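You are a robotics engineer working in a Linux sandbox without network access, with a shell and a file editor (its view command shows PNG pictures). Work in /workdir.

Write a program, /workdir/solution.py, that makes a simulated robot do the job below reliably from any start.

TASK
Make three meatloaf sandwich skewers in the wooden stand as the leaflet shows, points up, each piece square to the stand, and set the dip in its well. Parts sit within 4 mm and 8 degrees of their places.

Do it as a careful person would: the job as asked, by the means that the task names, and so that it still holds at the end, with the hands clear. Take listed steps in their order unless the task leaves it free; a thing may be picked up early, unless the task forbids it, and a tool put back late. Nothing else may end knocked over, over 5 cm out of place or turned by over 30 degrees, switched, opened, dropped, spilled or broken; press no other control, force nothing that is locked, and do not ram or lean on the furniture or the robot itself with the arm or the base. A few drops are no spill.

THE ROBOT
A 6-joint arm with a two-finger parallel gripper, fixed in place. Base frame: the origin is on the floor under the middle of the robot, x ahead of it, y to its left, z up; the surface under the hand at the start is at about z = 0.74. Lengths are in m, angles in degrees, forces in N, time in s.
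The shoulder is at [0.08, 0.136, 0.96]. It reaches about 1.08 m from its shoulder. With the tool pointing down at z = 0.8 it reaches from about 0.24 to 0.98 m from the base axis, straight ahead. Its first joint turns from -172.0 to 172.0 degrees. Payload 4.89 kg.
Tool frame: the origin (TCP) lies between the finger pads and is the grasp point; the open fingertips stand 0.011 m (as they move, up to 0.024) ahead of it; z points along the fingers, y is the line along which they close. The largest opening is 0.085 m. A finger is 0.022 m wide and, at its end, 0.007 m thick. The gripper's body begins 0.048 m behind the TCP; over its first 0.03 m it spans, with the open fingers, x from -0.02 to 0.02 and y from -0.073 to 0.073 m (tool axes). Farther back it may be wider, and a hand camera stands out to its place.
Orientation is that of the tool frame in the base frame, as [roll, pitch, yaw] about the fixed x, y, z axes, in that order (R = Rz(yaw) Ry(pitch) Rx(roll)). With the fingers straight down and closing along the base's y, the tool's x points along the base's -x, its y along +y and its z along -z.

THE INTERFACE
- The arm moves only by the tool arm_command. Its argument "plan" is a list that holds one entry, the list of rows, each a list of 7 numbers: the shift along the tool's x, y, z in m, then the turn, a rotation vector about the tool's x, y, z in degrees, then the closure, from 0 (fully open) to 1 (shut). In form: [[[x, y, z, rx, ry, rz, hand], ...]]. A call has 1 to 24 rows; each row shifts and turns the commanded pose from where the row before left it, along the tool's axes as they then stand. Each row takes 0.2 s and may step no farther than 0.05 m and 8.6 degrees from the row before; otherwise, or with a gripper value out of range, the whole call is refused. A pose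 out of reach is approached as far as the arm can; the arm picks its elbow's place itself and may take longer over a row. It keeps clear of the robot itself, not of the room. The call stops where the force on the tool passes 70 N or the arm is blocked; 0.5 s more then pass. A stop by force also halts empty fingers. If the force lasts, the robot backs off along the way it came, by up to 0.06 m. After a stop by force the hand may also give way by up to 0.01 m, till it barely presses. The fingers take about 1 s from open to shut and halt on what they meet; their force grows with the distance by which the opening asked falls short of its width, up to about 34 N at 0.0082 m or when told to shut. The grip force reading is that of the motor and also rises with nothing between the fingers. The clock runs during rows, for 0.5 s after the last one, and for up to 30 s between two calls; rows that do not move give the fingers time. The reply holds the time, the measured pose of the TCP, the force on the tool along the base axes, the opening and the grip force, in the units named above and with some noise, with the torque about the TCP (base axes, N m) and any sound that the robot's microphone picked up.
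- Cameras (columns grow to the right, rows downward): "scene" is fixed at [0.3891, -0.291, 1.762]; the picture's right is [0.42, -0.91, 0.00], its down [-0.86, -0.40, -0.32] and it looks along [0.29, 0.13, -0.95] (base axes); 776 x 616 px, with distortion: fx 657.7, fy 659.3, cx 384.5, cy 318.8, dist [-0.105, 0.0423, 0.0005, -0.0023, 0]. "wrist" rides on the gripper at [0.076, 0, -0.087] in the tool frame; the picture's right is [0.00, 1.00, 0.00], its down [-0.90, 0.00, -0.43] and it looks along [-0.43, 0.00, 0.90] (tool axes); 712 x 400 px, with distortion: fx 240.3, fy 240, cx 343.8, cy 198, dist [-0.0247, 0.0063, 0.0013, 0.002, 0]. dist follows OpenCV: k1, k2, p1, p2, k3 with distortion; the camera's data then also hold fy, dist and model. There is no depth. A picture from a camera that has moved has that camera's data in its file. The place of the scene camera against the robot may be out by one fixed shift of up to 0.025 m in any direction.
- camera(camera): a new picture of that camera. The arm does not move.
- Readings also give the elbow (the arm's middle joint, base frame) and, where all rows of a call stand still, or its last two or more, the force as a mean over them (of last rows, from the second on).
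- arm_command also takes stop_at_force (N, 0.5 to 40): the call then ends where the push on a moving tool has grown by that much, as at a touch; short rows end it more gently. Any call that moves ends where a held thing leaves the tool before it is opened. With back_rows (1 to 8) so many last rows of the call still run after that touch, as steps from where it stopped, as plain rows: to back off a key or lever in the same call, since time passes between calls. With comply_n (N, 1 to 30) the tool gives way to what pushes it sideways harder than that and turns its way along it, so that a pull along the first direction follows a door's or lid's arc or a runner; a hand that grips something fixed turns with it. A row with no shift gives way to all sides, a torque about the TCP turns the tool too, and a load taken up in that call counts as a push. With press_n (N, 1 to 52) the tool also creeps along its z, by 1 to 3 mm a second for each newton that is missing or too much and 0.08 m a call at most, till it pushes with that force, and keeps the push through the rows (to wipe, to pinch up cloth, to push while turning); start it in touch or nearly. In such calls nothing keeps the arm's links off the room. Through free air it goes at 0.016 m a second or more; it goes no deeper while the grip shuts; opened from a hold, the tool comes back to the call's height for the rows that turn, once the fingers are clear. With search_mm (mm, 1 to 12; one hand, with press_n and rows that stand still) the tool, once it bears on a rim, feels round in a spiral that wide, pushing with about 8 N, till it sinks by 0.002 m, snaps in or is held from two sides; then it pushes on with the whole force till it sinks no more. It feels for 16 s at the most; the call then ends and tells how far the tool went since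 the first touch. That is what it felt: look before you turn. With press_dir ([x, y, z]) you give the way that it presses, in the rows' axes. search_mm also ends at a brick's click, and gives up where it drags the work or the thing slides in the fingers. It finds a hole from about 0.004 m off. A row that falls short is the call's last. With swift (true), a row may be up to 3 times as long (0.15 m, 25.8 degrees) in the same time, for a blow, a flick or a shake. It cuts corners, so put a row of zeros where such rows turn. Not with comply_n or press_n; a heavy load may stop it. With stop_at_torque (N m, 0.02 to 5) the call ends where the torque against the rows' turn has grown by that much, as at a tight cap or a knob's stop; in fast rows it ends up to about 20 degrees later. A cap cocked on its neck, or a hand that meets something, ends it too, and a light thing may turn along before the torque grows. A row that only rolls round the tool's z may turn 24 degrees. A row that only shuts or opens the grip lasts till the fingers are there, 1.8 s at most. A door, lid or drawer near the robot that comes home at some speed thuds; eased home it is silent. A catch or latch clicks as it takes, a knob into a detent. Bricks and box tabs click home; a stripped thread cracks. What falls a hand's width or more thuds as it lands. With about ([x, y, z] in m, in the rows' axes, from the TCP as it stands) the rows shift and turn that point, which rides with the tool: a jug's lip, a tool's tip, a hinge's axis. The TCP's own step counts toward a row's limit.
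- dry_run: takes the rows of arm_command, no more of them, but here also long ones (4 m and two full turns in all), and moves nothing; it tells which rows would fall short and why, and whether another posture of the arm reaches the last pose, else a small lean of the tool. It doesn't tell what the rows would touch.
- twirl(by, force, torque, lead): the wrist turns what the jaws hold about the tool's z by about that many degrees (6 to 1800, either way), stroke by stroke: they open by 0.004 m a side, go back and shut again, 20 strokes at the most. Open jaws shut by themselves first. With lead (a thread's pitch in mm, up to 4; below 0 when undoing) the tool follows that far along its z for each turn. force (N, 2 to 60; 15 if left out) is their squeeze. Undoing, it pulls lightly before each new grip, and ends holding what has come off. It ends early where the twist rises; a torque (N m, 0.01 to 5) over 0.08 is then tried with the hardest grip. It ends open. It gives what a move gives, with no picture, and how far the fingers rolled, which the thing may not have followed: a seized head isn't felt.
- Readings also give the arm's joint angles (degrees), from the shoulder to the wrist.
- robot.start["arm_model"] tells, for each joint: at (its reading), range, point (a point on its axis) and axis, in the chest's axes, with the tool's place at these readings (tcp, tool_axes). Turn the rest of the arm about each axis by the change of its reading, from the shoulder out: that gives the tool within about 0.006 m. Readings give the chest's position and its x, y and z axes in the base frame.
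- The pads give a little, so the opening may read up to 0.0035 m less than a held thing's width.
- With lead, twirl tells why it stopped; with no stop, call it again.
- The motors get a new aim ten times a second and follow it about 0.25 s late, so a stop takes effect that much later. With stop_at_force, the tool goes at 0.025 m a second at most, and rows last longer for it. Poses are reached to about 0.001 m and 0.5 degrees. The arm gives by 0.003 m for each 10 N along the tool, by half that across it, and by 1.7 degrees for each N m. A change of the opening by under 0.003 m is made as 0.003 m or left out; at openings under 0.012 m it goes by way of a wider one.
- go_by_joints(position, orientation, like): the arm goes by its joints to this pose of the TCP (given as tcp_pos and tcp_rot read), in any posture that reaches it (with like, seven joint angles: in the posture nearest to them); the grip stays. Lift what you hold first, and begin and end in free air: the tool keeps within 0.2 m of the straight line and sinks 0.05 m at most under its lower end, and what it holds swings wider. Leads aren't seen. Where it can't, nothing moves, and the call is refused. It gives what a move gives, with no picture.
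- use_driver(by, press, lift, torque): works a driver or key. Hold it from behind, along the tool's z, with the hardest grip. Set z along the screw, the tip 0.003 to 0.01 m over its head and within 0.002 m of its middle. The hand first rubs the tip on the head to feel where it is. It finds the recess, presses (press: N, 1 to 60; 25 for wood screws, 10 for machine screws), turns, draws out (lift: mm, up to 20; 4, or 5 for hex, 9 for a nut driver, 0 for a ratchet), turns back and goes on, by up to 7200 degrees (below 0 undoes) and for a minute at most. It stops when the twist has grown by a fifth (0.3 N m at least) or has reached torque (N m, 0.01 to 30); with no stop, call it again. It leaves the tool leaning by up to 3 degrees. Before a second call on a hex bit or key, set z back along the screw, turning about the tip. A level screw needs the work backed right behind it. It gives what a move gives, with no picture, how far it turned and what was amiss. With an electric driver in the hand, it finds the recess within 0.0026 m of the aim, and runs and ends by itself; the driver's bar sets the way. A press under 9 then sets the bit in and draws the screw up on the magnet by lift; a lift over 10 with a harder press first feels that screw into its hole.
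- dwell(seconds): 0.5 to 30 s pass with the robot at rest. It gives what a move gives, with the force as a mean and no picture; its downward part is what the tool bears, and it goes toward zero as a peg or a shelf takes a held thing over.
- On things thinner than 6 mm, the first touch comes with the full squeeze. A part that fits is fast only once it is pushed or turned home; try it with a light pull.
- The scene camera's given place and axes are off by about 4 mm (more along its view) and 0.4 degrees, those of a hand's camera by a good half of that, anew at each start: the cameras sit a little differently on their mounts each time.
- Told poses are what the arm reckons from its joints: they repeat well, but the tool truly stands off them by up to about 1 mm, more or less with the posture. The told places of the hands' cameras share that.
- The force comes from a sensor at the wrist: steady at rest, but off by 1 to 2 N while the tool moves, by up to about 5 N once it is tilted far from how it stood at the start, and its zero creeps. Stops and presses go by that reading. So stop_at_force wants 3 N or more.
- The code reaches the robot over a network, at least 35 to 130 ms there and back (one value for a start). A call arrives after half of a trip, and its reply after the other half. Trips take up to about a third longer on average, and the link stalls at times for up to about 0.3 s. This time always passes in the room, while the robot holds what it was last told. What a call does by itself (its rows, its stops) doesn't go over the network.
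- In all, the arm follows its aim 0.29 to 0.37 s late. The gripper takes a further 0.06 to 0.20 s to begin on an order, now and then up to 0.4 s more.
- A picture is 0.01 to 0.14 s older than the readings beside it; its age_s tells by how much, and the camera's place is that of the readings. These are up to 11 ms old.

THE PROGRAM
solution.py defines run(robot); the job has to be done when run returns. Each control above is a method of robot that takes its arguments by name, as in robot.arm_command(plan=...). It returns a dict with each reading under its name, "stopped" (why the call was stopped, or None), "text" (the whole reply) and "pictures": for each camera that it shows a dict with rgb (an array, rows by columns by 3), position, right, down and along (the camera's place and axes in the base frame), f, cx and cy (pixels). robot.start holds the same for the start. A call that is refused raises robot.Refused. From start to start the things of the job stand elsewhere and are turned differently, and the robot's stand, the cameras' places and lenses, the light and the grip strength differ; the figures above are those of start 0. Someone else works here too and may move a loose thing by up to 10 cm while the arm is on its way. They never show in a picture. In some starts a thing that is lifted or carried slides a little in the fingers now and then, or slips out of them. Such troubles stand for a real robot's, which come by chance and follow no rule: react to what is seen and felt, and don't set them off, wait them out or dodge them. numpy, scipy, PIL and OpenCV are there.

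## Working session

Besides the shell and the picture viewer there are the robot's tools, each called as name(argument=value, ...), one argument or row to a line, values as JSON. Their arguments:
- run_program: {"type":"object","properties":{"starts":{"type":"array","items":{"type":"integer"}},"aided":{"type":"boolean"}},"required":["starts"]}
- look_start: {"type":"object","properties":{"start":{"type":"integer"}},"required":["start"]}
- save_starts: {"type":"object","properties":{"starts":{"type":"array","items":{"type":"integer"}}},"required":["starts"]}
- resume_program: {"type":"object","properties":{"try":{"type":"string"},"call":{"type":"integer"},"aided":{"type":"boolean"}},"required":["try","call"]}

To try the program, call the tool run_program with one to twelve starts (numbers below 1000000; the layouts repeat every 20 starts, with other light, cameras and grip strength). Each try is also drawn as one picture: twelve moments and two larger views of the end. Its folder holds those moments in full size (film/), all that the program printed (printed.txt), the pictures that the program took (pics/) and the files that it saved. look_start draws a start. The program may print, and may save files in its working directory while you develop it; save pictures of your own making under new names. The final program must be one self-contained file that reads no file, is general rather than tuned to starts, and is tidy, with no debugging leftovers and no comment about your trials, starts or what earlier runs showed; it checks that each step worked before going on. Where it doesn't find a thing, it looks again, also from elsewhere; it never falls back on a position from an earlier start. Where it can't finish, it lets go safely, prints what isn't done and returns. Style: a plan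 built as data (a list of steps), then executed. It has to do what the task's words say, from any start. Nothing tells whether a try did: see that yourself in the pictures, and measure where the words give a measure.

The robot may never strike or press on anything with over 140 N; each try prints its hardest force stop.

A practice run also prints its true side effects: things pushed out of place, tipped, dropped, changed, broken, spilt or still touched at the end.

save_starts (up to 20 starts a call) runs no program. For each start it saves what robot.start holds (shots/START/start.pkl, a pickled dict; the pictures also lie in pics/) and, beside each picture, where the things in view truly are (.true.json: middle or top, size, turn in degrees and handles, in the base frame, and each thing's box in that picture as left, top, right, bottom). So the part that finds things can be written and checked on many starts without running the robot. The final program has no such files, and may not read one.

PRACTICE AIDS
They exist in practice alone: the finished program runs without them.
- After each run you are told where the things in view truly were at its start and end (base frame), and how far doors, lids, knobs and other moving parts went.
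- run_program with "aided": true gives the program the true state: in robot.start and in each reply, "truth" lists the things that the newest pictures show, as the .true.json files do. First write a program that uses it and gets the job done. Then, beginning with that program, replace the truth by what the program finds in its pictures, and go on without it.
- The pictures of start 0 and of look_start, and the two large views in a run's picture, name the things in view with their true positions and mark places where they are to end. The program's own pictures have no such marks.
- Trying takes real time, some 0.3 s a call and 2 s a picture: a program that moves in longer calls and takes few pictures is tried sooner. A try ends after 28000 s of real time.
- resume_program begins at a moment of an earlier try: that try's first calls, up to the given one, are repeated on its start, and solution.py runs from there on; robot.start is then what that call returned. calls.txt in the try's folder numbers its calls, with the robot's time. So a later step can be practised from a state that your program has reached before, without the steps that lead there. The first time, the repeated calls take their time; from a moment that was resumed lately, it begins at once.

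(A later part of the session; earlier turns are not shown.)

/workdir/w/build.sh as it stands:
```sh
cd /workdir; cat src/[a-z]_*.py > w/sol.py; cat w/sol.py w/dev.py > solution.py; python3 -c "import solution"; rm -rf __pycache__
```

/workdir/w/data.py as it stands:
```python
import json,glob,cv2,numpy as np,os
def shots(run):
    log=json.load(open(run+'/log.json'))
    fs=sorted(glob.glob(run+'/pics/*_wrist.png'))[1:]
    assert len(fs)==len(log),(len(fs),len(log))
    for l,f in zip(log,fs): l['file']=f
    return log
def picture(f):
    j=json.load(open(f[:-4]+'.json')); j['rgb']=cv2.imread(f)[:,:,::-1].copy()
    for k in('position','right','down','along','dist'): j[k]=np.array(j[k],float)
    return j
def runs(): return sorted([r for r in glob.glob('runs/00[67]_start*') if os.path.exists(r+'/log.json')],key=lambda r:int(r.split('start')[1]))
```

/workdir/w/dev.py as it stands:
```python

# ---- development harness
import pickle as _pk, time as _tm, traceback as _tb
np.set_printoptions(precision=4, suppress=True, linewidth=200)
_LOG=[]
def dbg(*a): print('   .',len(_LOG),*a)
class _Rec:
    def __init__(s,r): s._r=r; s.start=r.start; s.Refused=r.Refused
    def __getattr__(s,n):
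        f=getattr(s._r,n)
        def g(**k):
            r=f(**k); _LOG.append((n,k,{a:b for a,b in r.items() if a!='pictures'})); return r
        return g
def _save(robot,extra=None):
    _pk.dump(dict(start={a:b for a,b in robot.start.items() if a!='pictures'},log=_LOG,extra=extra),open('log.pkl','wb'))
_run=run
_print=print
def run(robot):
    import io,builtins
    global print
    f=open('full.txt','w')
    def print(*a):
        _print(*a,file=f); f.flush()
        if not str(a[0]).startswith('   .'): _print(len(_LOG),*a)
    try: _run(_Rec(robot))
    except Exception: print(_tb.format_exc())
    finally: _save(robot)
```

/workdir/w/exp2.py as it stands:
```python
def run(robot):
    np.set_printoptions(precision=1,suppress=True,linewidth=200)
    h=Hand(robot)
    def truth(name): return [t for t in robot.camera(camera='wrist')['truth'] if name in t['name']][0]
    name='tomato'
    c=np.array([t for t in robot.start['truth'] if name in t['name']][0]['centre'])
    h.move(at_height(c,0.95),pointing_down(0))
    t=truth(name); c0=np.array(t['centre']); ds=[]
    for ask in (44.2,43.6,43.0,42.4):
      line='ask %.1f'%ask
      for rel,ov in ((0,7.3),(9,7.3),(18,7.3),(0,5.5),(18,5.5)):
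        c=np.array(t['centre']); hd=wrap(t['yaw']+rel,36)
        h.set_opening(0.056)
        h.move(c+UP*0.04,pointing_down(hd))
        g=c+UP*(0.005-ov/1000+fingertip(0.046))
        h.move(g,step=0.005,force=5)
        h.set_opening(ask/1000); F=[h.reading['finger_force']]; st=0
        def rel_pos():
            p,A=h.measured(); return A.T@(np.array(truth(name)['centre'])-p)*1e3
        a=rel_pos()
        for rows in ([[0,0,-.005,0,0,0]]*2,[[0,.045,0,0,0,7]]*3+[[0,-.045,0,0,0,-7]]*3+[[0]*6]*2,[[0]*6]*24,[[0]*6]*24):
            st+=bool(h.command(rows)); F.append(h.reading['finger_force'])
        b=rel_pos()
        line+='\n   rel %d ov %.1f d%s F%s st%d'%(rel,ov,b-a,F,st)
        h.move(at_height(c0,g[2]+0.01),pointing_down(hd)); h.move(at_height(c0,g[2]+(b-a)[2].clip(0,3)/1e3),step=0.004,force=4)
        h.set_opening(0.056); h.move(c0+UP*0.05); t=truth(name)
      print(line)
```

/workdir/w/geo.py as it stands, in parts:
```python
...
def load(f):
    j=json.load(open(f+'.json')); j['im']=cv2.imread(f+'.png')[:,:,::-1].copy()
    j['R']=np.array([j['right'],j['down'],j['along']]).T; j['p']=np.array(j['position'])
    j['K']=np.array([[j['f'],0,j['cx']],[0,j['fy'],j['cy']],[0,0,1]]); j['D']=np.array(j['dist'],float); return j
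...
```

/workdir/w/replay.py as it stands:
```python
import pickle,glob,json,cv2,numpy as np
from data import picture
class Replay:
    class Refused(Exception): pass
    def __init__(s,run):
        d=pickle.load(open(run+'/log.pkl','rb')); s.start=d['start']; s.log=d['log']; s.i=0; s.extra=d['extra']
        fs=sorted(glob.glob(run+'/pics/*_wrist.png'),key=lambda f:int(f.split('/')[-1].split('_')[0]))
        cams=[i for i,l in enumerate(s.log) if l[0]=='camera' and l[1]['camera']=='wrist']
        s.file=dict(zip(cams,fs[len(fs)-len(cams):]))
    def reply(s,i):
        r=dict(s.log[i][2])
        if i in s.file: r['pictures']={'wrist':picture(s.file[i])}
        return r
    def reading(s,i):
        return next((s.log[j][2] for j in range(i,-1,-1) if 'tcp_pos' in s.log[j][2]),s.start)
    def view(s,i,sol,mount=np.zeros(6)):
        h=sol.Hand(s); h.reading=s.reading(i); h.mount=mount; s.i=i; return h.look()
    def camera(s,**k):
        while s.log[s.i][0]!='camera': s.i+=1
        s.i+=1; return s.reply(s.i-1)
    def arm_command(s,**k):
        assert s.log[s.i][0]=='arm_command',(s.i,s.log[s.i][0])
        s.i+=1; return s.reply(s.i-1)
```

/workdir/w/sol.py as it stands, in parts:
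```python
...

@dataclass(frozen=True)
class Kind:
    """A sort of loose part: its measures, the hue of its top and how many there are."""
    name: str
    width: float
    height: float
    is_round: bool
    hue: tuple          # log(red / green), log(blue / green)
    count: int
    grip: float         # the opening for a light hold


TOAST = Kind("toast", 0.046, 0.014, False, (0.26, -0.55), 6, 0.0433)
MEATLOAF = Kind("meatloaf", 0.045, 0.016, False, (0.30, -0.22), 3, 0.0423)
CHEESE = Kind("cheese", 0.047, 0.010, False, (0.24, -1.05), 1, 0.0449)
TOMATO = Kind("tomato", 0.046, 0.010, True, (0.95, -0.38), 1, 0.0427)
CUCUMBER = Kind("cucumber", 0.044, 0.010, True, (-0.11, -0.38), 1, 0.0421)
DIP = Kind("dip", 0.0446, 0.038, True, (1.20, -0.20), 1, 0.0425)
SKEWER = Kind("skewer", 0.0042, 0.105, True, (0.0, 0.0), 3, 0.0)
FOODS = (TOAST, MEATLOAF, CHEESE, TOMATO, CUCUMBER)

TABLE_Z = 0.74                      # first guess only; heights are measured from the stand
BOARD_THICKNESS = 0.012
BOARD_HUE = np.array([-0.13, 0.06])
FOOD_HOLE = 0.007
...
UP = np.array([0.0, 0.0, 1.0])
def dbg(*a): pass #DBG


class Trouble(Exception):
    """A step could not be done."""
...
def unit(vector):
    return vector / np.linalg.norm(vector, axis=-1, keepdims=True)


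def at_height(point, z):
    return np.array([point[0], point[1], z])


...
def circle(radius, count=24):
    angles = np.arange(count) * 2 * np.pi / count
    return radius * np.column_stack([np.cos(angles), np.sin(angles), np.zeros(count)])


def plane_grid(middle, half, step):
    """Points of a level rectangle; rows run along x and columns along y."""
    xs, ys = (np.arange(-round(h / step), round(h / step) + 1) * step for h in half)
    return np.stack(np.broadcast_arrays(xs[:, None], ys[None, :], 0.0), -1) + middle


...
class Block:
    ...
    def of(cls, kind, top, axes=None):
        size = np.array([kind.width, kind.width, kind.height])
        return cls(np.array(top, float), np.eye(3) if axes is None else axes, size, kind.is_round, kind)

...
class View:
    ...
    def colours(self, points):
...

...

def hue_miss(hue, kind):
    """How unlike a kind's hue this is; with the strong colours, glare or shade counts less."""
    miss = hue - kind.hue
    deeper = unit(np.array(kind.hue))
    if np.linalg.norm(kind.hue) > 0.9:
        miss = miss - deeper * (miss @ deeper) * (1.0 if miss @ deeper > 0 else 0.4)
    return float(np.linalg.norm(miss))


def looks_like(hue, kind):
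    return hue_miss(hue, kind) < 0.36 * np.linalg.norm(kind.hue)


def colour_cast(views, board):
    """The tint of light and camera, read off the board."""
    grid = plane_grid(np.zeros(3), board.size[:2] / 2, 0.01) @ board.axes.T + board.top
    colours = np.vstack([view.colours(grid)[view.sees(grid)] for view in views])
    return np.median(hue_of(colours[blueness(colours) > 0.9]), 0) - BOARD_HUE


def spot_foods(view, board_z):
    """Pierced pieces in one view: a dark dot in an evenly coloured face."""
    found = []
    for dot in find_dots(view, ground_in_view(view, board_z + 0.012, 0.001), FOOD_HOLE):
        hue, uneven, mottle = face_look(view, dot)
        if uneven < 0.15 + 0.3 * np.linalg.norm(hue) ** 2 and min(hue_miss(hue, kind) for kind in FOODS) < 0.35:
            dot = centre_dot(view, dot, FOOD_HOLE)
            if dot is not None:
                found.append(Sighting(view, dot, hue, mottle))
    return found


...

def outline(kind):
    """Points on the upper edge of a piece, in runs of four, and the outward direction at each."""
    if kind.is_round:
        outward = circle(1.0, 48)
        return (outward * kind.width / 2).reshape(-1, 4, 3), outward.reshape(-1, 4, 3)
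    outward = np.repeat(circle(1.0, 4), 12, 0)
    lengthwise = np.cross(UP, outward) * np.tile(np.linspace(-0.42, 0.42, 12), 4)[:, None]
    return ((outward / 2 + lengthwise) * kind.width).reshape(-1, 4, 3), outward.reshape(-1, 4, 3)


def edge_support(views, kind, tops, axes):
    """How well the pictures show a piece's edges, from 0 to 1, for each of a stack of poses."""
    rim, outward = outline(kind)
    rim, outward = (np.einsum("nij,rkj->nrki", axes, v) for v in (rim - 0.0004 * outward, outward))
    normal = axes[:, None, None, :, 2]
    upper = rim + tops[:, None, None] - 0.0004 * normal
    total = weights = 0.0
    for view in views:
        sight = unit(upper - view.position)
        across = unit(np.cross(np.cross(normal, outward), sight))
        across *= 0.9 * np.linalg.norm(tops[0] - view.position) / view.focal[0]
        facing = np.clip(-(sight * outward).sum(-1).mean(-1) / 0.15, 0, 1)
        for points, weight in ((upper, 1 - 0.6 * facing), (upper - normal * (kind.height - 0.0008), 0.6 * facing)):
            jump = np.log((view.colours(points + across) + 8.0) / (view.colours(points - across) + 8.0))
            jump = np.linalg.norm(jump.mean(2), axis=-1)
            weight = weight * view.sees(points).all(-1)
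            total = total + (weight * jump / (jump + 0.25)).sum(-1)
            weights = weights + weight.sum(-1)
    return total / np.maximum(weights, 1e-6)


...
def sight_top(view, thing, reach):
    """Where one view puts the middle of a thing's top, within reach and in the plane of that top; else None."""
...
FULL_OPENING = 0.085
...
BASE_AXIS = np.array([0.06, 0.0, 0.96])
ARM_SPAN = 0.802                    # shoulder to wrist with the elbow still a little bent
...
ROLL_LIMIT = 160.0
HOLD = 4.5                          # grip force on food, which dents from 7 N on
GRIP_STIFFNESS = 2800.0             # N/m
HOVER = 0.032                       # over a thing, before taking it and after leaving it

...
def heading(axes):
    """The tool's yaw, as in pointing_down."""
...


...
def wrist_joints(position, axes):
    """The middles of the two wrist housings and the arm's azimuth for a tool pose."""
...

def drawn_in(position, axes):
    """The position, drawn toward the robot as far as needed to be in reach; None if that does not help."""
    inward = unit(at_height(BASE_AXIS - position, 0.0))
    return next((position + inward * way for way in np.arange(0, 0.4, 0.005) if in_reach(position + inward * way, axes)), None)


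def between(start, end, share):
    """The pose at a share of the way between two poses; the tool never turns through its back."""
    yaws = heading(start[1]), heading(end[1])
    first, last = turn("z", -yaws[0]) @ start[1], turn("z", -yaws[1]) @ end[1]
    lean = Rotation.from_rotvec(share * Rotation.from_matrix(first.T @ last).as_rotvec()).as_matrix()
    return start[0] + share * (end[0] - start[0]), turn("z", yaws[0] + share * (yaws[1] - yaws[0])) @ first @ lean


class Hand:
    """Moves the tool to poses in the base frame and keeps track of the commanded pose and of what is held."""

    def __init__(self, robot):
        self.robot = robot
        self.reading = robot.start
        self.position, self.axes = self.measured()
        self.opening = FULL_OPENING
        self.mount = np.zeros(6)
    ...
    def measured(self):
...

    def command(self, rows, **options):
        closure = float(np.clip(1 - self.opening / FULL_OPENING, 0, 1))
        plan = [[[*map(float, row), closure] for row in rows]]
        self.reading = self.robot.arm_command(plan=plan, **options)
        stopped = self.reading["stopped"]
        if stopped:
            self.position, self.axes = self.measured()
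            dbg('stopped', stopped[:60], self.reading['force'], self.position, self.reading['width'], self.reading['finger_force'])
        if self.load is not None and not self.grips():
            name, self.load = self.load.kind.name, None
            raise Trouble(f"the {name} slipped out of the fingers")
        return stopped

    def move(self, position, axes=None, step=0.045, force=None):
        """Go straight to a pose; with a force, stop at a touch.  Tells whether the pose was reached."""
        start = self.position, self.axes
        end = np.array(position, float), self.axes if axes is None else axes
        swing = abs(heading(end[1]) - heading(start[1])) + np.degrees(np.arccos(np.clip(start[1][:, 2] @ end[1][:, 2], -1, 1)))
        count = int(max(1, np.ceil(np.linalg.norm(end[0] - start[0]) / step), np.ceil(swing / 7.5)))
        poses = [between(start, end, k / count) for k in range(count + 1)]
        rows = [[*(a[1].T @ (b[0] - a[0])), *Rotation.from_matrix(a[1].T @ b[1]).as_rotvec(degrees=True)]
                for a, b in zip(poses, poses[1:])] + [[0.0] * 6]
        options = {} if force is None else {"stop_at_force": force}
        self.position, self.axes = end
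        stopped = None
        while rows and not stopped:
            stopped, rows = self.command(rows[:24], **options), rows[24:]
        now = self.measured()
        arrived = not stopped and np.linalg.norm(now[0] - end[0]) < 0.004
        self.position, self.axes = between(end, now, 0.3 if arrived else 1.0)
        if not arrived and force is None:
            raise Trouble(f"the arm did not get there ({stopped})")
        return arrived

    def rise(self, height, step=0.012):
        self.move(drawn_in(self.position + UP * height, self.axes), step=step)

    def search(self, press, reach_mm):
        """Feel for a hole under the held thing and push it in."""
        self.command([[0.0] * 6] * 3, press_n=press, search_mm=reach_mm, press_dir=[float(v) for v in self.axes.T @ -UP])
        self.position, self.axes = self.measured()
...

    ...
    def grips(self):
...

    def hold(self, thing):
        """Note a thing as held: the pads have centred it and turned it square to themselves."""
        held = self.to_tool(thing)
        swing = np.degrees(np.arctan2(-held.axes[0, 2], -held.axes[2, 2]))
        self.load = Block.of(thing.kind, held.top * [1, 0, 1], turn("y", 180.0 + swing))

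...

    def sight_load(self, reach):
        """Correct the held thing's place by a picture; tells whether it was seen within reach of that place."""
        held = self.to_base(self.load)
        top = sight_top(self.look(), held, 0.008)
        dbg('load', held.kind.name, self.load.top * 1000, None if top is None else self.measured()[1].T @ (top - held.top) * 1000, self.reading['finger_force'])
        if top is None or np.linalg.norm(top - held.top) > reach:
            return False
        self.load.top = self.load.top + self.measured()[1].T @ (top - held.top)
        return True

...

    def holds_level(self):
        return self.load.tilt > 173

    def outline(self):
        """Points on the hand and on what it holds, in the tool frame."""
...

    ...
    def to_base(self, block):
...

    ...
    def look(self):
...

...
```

```bash
cd /workdir && cp -r src w/src_v1 && python3 - <<'E'
import re
def sub(f,a,b,n=1):
    s=open(f).read(); assert s.count(a)>=1,(f,a); assert n==0 or s.count(a)==n,(f,a,s.count(a)); open(f,'w').write(s.replace(a,b))
def between(f,a,b,new):
    s=open(f).read(); i=s.index(a); j=s.index(b,i); open(f,'w').write(s[:i]+new+s[j:])
f='src/a_head.py'
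between(f,'@dataclass(frozen=True)','FOODS = (','''@dataclass(frozen=True)
class Kind:
    """A sort of loose part."""
    name: str
    width: float
    height: float
    is_round: bool
    count: int
    grips: tuple            # openings for a hold that leaves no dent, the lightest first
    hues: tuple = ()        # of its face in glare and in shade, as log(red / green), log(blue / green)

    @property
    def size(self):
        return np.array([self.width, self.width, self.height])


TOAST = Kind("toast", 0.046, 0.014, False, 6, (0.0433, 0.0423), ((0.11, -0.34), (0.38, -0.64)))
MEATLOAF = Kind("meatloaf", 0.045, 0.016, False, 3, (0.0423, 0.0415), ((0.20, -0.12), (0.42, -0.36)))
CHEESE = Kind("cheese", 0.047, 0.010, False, 1, (0.0449, 0.0441), ((0.18, -0.80), (0.26, -1.60)))
TOMATO = Kind("tomato", 0.046, 0.010, True, 1, (0.0436,), ((0.55, -0.12), (1.20, -0.54)))
CUCUMBER = Kind("cucumber", 0.044, 0.010, True, 1, (0.0421, 0.0415), ((-0.07, -0.30), (-0.14, -0.55)))
DIP = Kind("dip", 0.0446, 0.038, True, 1, (0.0425,))
SKEWER = Kind("skewer", 0.0042, 0.105, True, 3, (0.0,))
''')
sub(f,'''        size = np.array([kind.width, kind.width, kind.height])
        return cls(np.array(top, float), np.eye(3) if axes is None else axes, size, kind.is_round, kind)''','''        return cls(np.array(top, float), np.eye(3) if axes is None else axes, kind.size, kind.is_round, kind)''')

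f='src/d_things.py'
between(f,'def hue_miss','def colour_cast','''def hue_miss(hue, kind):
    """The distance of a hue from those that a kind shows between glare and shade."""
    pale, deep = np.array(kind.hues)
    share = np.clip((hue - pale) @ (deep - pale) / np.sum((deep - pale) ** 2), 0, 1)
    return float(np.linalg.norm(hue - pale - share * (deep - pale)))


def looks_like(hue, kind):
    return hue_miss(hue, kind) < 0.07 + 0.11 * np.linalg.norm(hue)


''')
sub(f,'for kind in FOODS) < 0.35:','for kind in FOODS) < 0.25:')
between(f,'def outline(kind)','def edge_support','''def outline(shape):
    """Points on the upper edge of a kind or a block, in runs of four, and the outward direction at each."""
    if shape.is_round:
        outward = circle(1.0, 48)
        return (outward * shape.size / 2).reshape(-1, 4, 3), outward.reshape(-1, 4, 3)
    outward = np.repeat(circle(1.0, 4), 12, 0)
    lengthwise = np.cross(UP, outward) * np.tile(np.linspace(-0.42, 0.42, 12), 4)[:, None]
    return ((outward / 2 + lengthwise) * shape.size).reshape(-1, 4, 3), outward.reshape(-1, 4, 3)


''')
sub(f,'''def edge_support(views, kind, tops, axes):
    """How well the pictures show a piece's edges, from 0 to 1, for each of a stack of poses."""
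    rim, outward = outline(kind)''','''def edge_support(views, shape, tops, axes):
    """How well the pictures show the edges of a kind or a block, from 0 to 1, for each of a stack of poses."""
    rim, outward = outline(shape)''')
sub(f,'(kind.height - 0.0008), 0.6 * facing)','(shape.size[2] - 0.0008), 0.6 * facing)')

f='src/e_hand.py'
sub(f,'''HOLD = 4.5                          # grip force on food, which dents from 7 N on
GRIP_STIFFNESS = 2800.0             # N/m
''','''FIRM = 2.0                          # grip force that is enough for food, which dents from 7 N on
''')
between(f,'def drawn_in','def between','''def drawn_in(position, axes):
    """The position, drawn toward the robot as far as needed to be within the span of the arm."""
    inward = unit(at_height(BASE_AXIS - position, 0.0))
    for _ in range(20):
        excess = np.linalg.norm(wrist_joints(position, axes)[0][0] - BASE_AXIS) - ARM_SPAN
        if excess < 0:
            break
        position = position + inward * (excess + 0.0005)
    return position


''')
sub(f,'''class Hand:''','''def route(start, end, step):
    """Poses from one to another, at most a step or a row apart, straight where that keeps them in reach."""
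    swing = abs(heading(end[1]) - heading(start[1])) + np.degrees(np.arccos(np.clip(start[1][:, 2] @ end[1][:, 2], -1, 1)))
    count = int(max(1, np.ceil(np.linalg.norm(end[0] - start[0]) / step), np.ceil(swing / 7.5)))
    while True:
        inner = [between(start, end, k / count) for k in range(1, count)]
        poses = [start, *((drawn_in(*pose), pose[1]) for pose in inner), end]
        if count > 200 or max(np.linalg.norm(b[0] - a[0]) for a, b in zip(poses, poses[1:])) < 0.049:
            return poses
        count += 1 + count // 4


class Hand:''')
between(f,'    def command(self','    def hold(self','''    def command(self, rows, **options):
        """Run rows with the present opening; gives the reason if something stopped the arm."""
        closure = float(np.clip(1 - self.opening / FULL_OPENING, 0, 1))
        self.reading = self.robot.arm_command(plan=[[[*map(float, row), closure] for row in rows]], **options)
        stopped = self.reading["stopped"]
        if stopped:
            self.position, self.axes = self.measured()
            dbg('stopped', stopped[:60], self.reading['force'], self.position, self.reading['width'], self.reading['finger_force'])
        return stopped

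    def move(self, position, axes=None, step=0.045, force=None):
        """Go to a pose; with a force, stop at a touch.  Tells whether the pose was reached."""
        end = np.array(position, float), self.axes if axes is None else axes
        options = {} if force is None else {"stop_at_force": force}
        for _ in range(8):
            poses = route((self.position, self.axes), end, step)[:24]
            rows = [[*(a[1].T @ (b[0] - a[0])), *Rotation.from_matrix(a[1].T @ b[1]).as_rotvec(degrees=True)]
                    for a, b in zip(poses, poses[1:])]
            stopped = self.command(rows + [STILL], **options)
            on_track = not stopped and np.linalg.norm(self.measured()[0] - poses[-1][0]) < 0.004
            self.position, self.axes = between(poses[-1], self.measured(), 0.3 if on_track else 1.0)
            self.mind_load()
            if on_track and poses[-1] is end:
                return True
            if stopped and "left the tool" not in stopped:
                break
        if force is None:
            raise Trouble(f"the arm did not get there ({stopped or 'out of reach'})")
        return False

    def shift(self, way, step=0.012, force=None):
        return self.move(drawn_in(self.position + way, self.axes), step=step, force=force)

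    def set_opening(self, opening):
        self.opening = float(np.clip(opening, 0.0, FULL_OPENING))
        self.command([STILL] * 2)

    def close_on(self, kind):
        """Close for a light hold; tells whether the opening then suits such a thing."""
        for opening in kind.grips:
            if opening != kind.grips[0]:
                self.set_opening(kind.width + 0.004)        # the jaws make no small changes
            self.set_opening(opening)
            self.command([STILL])
            dbg('grip', kind.name, round(opening * 1000, 1), self.reading['width'], self.reading['finger_force'], self.reading['force'])
            if self.reading["finger_force"] > FIRM:
                break
        return -0.005 < self.reading["width"] - kind.width < 0.003

    def mind_load(self):
        """Notice the loss of what is held; where the fingers do not feel it clearly, look for it."""
        if self.load is not None:
            felt = self.reading["width"] > self.opening + 0.0006 and self.reading["finger_force"] > FIRM
            if not felt and (self.load.kind is SKEWER or self.sight_load() is None):
                name, self.load = self.load.kind.name, None
                raise Trouble(f"the {name} slipped out of the fingers")

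''')
between(f,'    def sight_load(self','    def holds_level','''    def sight_load(self):
        """How far a picture puts the held thing from its noted place, in the tool frame; None if it is not seen."""
        held = self.to_base(self.load)
        top = sight_top(self.look(), held, 0.010)
        dbg('load', held.kind.name, self.load.top * 1000, None if top is None else self.measured()[1].T @ (top - held.top) * 1000, self.reading['finger_force'])
        return None if top is None else self.measured()[1].T @ (top - held.top)

    def load_stays(self, within):
        """Whether the held thing is seen near its noted place, which is then corrected."""
        off = self.sight_load()
        if off is None or np.linalg.norm(off) > within:
            return False
        self.load.top = self.load.top + off
        return True

    def check_load(self):
        if not self.load_stays(0.002):
            raise Trouble(f"the {self.load.kind.name} has slid in the fingers")

''')
sub(f,'HOVER = 0.032 ','STILL = (0.0,) * 6\nHOVER = 0.032 ')
E
sed -i 's/h.move(at_height(c0,g\[2\]+0.01),pointing_down(hd));/h.position,h.axes=h.measured(); h.move(at_height(c0,g[2]+0.04),pointing_down(hd));/; s/\[\[0,0,-.005,0,0,0\]\]\*2/[[0,0,-.01,0,0,0]]*4/; s/\[\[0,.045,0,0,0,7\]\]\*3+\[\[0,-.045,0,0,0,-7\]\]\*3/[[0,.04,0,0,0,7]]*2+[[0,-.04,0,0,0,-7]]*4+[[0,.04,0,0,0,7]]*2/' w/exp2.py; sh w/build.sh; cat w/sol.py w/exp2.py > solution.py
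```

```text
(no output)
```

run_program(
  starts=[43,45],
  aided=true,
)

```text
start 43: the program ran to its end; ended at 554 s after 303 calls; force stops 0; side effects: none; picture: runs/014_start43/film.png
truly, at the start (base frame, m): dip pot middle [0.462, -0.287, 0.771], turned -169.0 degrees; toast square middle [0.511, -0.01, 0.759], turned 78.0 degrees; toast square middle [0.501, 0.199, 0.758], turned 33.0 degrees; steel skewer middle [0.71, -0.081, 0.804], turned -90.0 degrees; meatloaf square middle [0.454, -0.376, 0.76], turned 43.0 degrees; tomato slice middle [0.527, -0.406, 0.757], turned -75.0 degrees; toast square middle [0.695, -0.005, 0.759], turned 165.0 degrees; toast square middle [0.597, 0.114, 0.759], turned -127.0 degrees; steel skewer middle [0.71, -0.126, 0.804], turned -90.0 degrees; meatloaf square middle [0.722, -0.498, 0.76], turned -44.0 degrees; cheese square middle [0.499, -0.52, 0.753], turned -141.0 degrees; toast square middle [0.715, 0.194, 0.759], turned 164.0 degrees; toast square middle [0.76, 0.103, 0.756], turned -83.0 degrees; steel skewer middle [0.71, -0.171, 0.804], turned -90.0 degrees; meatloaf square middle [0.498, -0.183, 0.76], turned 27.0 degrees; cucumber slice middle [0.59, -0.564, 0.745], turned -140.0 degrees
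truly, at the end (base frame, m): dip pot middle [0.462, -0.287, 0.771], turned -169.0 degrees; toast square middle [0.511, -0.01, 0.759], turned 78.0 degrees; toast square middle [0.501, 0.199, 0.758], turned 33.0 degrees; steel skewer middle [0.71, -0.081, 0.804], turned -90.0 degrees; meatloaf square middle [0.454, -0.376, 0.76], turned 43.0 degrees; tomato slice middle [0.527, -0.406, 0.757], turned -71.0 degrees; toast square middle [0.695, -0.005, 0.759], turned 165.0 degrees; toast square middle [0.597, 0.114, 0.759], turned -127.0 degrees; steel skewer middle [0.71, -0.126, 0.804], turned -90.0 degrees; meatloaf square middle [0.722, -0.498, 0.76], turned -44.0 degrees; cheese square middle [0.499, -0.52, 0.753], turned -141.0 degrees; toast square middle [0.715, 0.194, 0.759], turned 164.0 degrees; toast square middle [0.76, 0.103, 0.756], turned -83.0 degrees; steel skewer middle [0.71, -0.171, 0.804], turned -90.0 degrees; meatloaf square middle [0.498, -0.183, 0.76], turned 27.0 degrees; cucumber slice middle [0.59, -0.564, 0.745], turned -140.0 degrees
ask 44.2
   rel 0 ov 7.3 d[-0.6 -0.1  0.3] F[0.7, 1.5, 1.7, 1.6, 1.5] st0
   rel 9 ov 7.3 d[-0.1 -0.2  0.4] F[2.5, 1.2, 0.7, 1.5, 1.3] st0
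   rel 18 ov 7.3 d[-0.3  0.3  0.2] F[1.5, 1.3, 1.0, 1.3, 1.3] st0
   rel 0 ov 5.5 d[-0.5  0.3  0.9] F[2.0, 1.9, 2.4, 1.5, 1.6] st0
   rel 18 ov 5.5 d[-0.4  0.7  0.2] F[1.8, 0.5, 0.7, 1.2, 0.7] st0
ask 43.6
   rel 0 ov 7.3 d[ 0.5 -0.  39.3] F[2.0, 2.2, 2.1, 0.1, 0.0] st0
   rel 9 ov 7.3 d[-0.4  0.2 -0.2] F[1.4, 0.5, 1.3, 0.9, 0.7] st0
   rel 18 ov 7.3 d[-0.3  0.4 -0.3] F[2.0, 1.0, 1.4, 1.2, 1.2] st0
   rel 0 ov 5.5 d[-0.6 -1.1 40.2] F[2.2, 2.0, 1.7, 0.1, 0.0] st0
   rel 18 ov 5.5 d[-0.8 -0.3  0.2] F[1.5, 1.4, 0.9, 0.5, 1.4] st0
ask 43.0
   rel 0 ov 7.3 d[ 0.2 -1.2 39.3] F[2.3, 0.9, 1.4, 0.2, 0.0] st1
   rel 9 ov 7.3 d[-0.9  0.8 -0.4] F[1.8, 1.0, 1.4, 0.6, 1.0] st0
   rel 18 ov 7.3 d[-0.6 -0.   0.2] F[1.5, 1.4, 1.5, 1.7, 1.1] st0
   rel 0 ov 5.5 d[ 0.1 -1.3 40. ] F[1.0, 0.8, 1.2, 0.0, 0.0] st0
   rel 18 ov 5.5 d[ 0.4 -0.1 -0.2] F[2.0, 1.5, 2.1, 1.5, 1.5] st0
ask 42.4
   rel 0 ov 7.3 d[-0.3 -0.  40. ] F[1.8, 1.8, 1.9, 0.0, 0.1] st1
   rel 9 ov 7.3 d[ 0.2  0.5 -0.3] F[2.0, 1.5, 1.0, 1.2, 1.4] st0
   rel 18 ov 7.3 d[ 0.  -0.1  1.1] F[0.0, 1.2, 0.7, 1.7, 1.8] st0
   rel 0 ov 5.5 d[-0.1 -1.1 40.3] F[1.1, 1.4, 2.7, 0.0, 0.0] st0
   rel 18 ov 5.5 d[-0.3  0.3 -0.3] F[1.8, 1.3, 1.4, 1.9, 1.4] st0

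start 45: the program ran to its end; ended at 566 s after 303 calls; force stops 0; side effects: none; picture: runs/014_start45/film.png
truly, at the start (base frame, m): dip pot middle [0.476, -0.105, 0.771], turned 97.0 degrees; toast square middle [0.508, 0.305, 0.756], turned -18.0 degrees; toast square middle [0.576, 0.288, 0.759], turned 178.0 degrees; steel skewer middle [0.71, 0.019, 0.804], turned -90.0 degrees; meatloaf square middle [0.461, -0.213, 0.76], turned 110.0 degrees; tomato slice middle [0.482, -0.29, 0.757], turned 118.0 degrees; toast square middle [0.602, 0.208, 0.759], turned -97.0 degrees; toast square middle [0.715, 0.07, 0.759], turned 20.0 degrees; steel skewer middle [0.71, -0.026, 0.804], turned -90.0 degrees; meatloaf square middle [0.588, -0.285, 0.76], turned -170.0 degrees; cheese square middle [0.486, -0.395, 0.757], turned -137.0 degrees; toast square middle [0.702, 0.167, 0.759], turned -162.0 degrees; toast square middle [0.652, 0.284, 0.759], turned 159.0 degrees; steel skewer middle [0.71, -0.071, 0.804], turned -90.0 degrees; meatloaf square middle [0.704, -0.227, 0.76], turned -72.0 degrees; cucumber slice middle [0.489, -0.476, 0.745], turned -130.0 degrees
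truly, at the end (base frame, m): dip pot middle [0.476, -0.105, 0.771], turned 97.0 degrees; toast square middle [0.508, 0.305, 0.756], turned -18.0 degrees; toast square middle [0.576, 0.288, 0.759], turned 178.0 degrees; steel skewer middle [0.71, 0.019, 0.804], turned -90.0 degrees; meatloaf square middle [0.461, -0.213, 0.76], turned 110.0 degrees; tomato slice middle [0.482, -0.29, 0.757], turned 120.0 degrees; toast square middle [0.602, 0.208, 0.759], turned -97.0 degrees; toast square middle [0.715, 0.07, 0.759], turned 20.0 degrees; meatloaf square middle [0.588, -0.285, 0.76], turned -170.0 degrees; cheese square middle [0.486, -0.395, 0.757], turned -137.0 degrees; toast square middle [0.702, 0.167, 0.759], turned -162.0 degrees; toast square middle [0.652, 0.284, 0.759], turned 159.0 degrees; steel skewer middle [0.71, -0.071, 0.804], turned -90.0 degrees; meatloaf square middle [0.704, -0.227, 0.76], turned -72.0 degrees; cucumber slice middle [0.489, -0.476, 0.745], turned -130.0 degrees; blue board middle [0.595, -0.055, 0.756], turned -90.0 degrees
ask 44.2
   rel 0 ov 7.3 d[ 0.3  0.2 -0.4] F[1.1, 1.4, 0.8, 1.1, 1.3] st0
   rel 9 ov 7.3 d[-0.1 -0.5 -0.3] F[1.2, 0.8, 1.0, 1.0, 0.8] st0
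   rel 18 ov 7.3 d[-0.3  0.7 -0.3] F[1.0, 0.4, 1.3, 0.5, 0.9] st0
   rel 0 ov 5.5 d[-0.2 -0.2  0.7] F[0.0, 0.2, 0.2, 0.3, 0.2] st0
   rel 18 ov 5.5 d[ 0.2 -0.5  0.1] F[1.5, 1.1, 1.1, 1.2, 0.6] st0
ask 43.6
   rel 0 ov 7.3 d[ 0.6 -0.1  5.9] F[1.7, 1.5, 1.8, 2.7, 2.5] st0
   rel 9 ov 7.3 d[-0.4  0.2  0.2] F[1.3, 0.9, 1.3, 1.7, 1.4] st0
   rel 18 ov 7.3 d[-19.6   0.8  40. ] F[2.9, 0.1, 0.1, 0.1, 0.0] st0
   rel 0 ov 5.5 d[-0.1  0.5  1.2] F[2.1, 2.2, 2.2, 2.3, 1.7] st0
   rel 18 ov 5.5 d[ 0.  -0.9 -0.4] F[1.5, 1.1, 0.7, 0.8, 1.2] st0
ask 43.0
   rel 0 ov 7.3 d[0.1 0.1 5.9] F[1.6, 1.7, 2.0, 1.5, 2.0] st0
   rel 9 ov 7.3 d[-0.6 -0.2  0.3] F[1.1, 0.9, 1.3, 1.2, 1.0] st0
   rel 18 ov 7.3 d[-0.4 -0.1 -0.3] F[1.6, 1.5, 1.4, 1.2, 1.0] st0
   rel 0 ov 5.5 d[-19.1   1.1  40.4] F[0.0, 0.2, 0.0, 0.2, 0.0] st0
   rel 18 ov 5.5 d[-0.5 -0.3 -0. ] F[1.0, 1.2, 0.6, 0.7, 1.5] st0
ask 42.4
   rel 0 ov 7.3 d[ 0.   0.8 39.7] F[1.6, 1.2, 1.5, 0.1, 0.1] st1
   rel 9 ov 7.3 d[-0.2 -0.1  0.4] F[1.3, 1.2, 0.6, 1.0, 1.3] st0
   rel 18 ov 7.3 d[0.6 0.2 0.5] F[1.9, 2.5, 1.9, 2.3, 2.4] st0
   rel 0 ov 5.5 d[-0.9  0.1  3.5] F[2.2, 1.3, 1.5, 1.1, 2.5] st0
   rel 18 ov 5.5 d[-0.7 -0.4  0.3] F[1.8, 1.7, 1.9, 1.6, 1.4] st0
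```

```bash
cd /workdir && sh w/build.sh && cat > w/t_deca.py <<'E'
import sys,numpy as np,cv2,re,glob,pickle,os
sys.path.insert(0,'w')
import sol
from replay import Replay
np.set_printoptions(precision=2,suppress=True,linewidth=170)
ims=[]
for r in sorted(glob.glob('runs/011_*')):
    R=Replay(r); txt=open(r+'/full.txt').read()
    m=re.search(r'stand \[(.*?)\] (\S+) \[(.*?)\] \[(.*?)\]',txt); f=lambda s:np.array(s.split(),float)
    mount=np.r_[f(m[3])/1e3,np.radians(f(m[4]))]
    for name in ('tomato','cucumber'):
      m=re.search(r'(\d+) take %s \[(.*?)\]'%name,txt)
      if not m: continue
      i=max(j for j in R.file if j<int(m[1])); P=f(m[2])
      v=R.view(i,sol,mount); t=[t for t in R.log[i][2]['truth'] if name in t['name']][0]
      g=sol.plane_grid(P,(0.03,0.03),0.00025); im=v.colours(g).clip(0,255).astype(np.uint8)[:,:,::-1].copy()
      for k in range(10):
          a=np.radians(t['yaw']+36*k); cv2.circle(im,(int(120+4*26*np.sin(a)),int(120+4*26*np.cos(a))),2,(255,0,0),-1)
      ims.append(im)
while len(ims)%4: ims.append(ims[0]*0)
cv2.imwrite('w/a.png',np.vstack([np.hstack(ims[k:k+4]) for k in range(0,len(ims),4)]))
E
python3 w/t_deca.py
```

```text
(no output)
```

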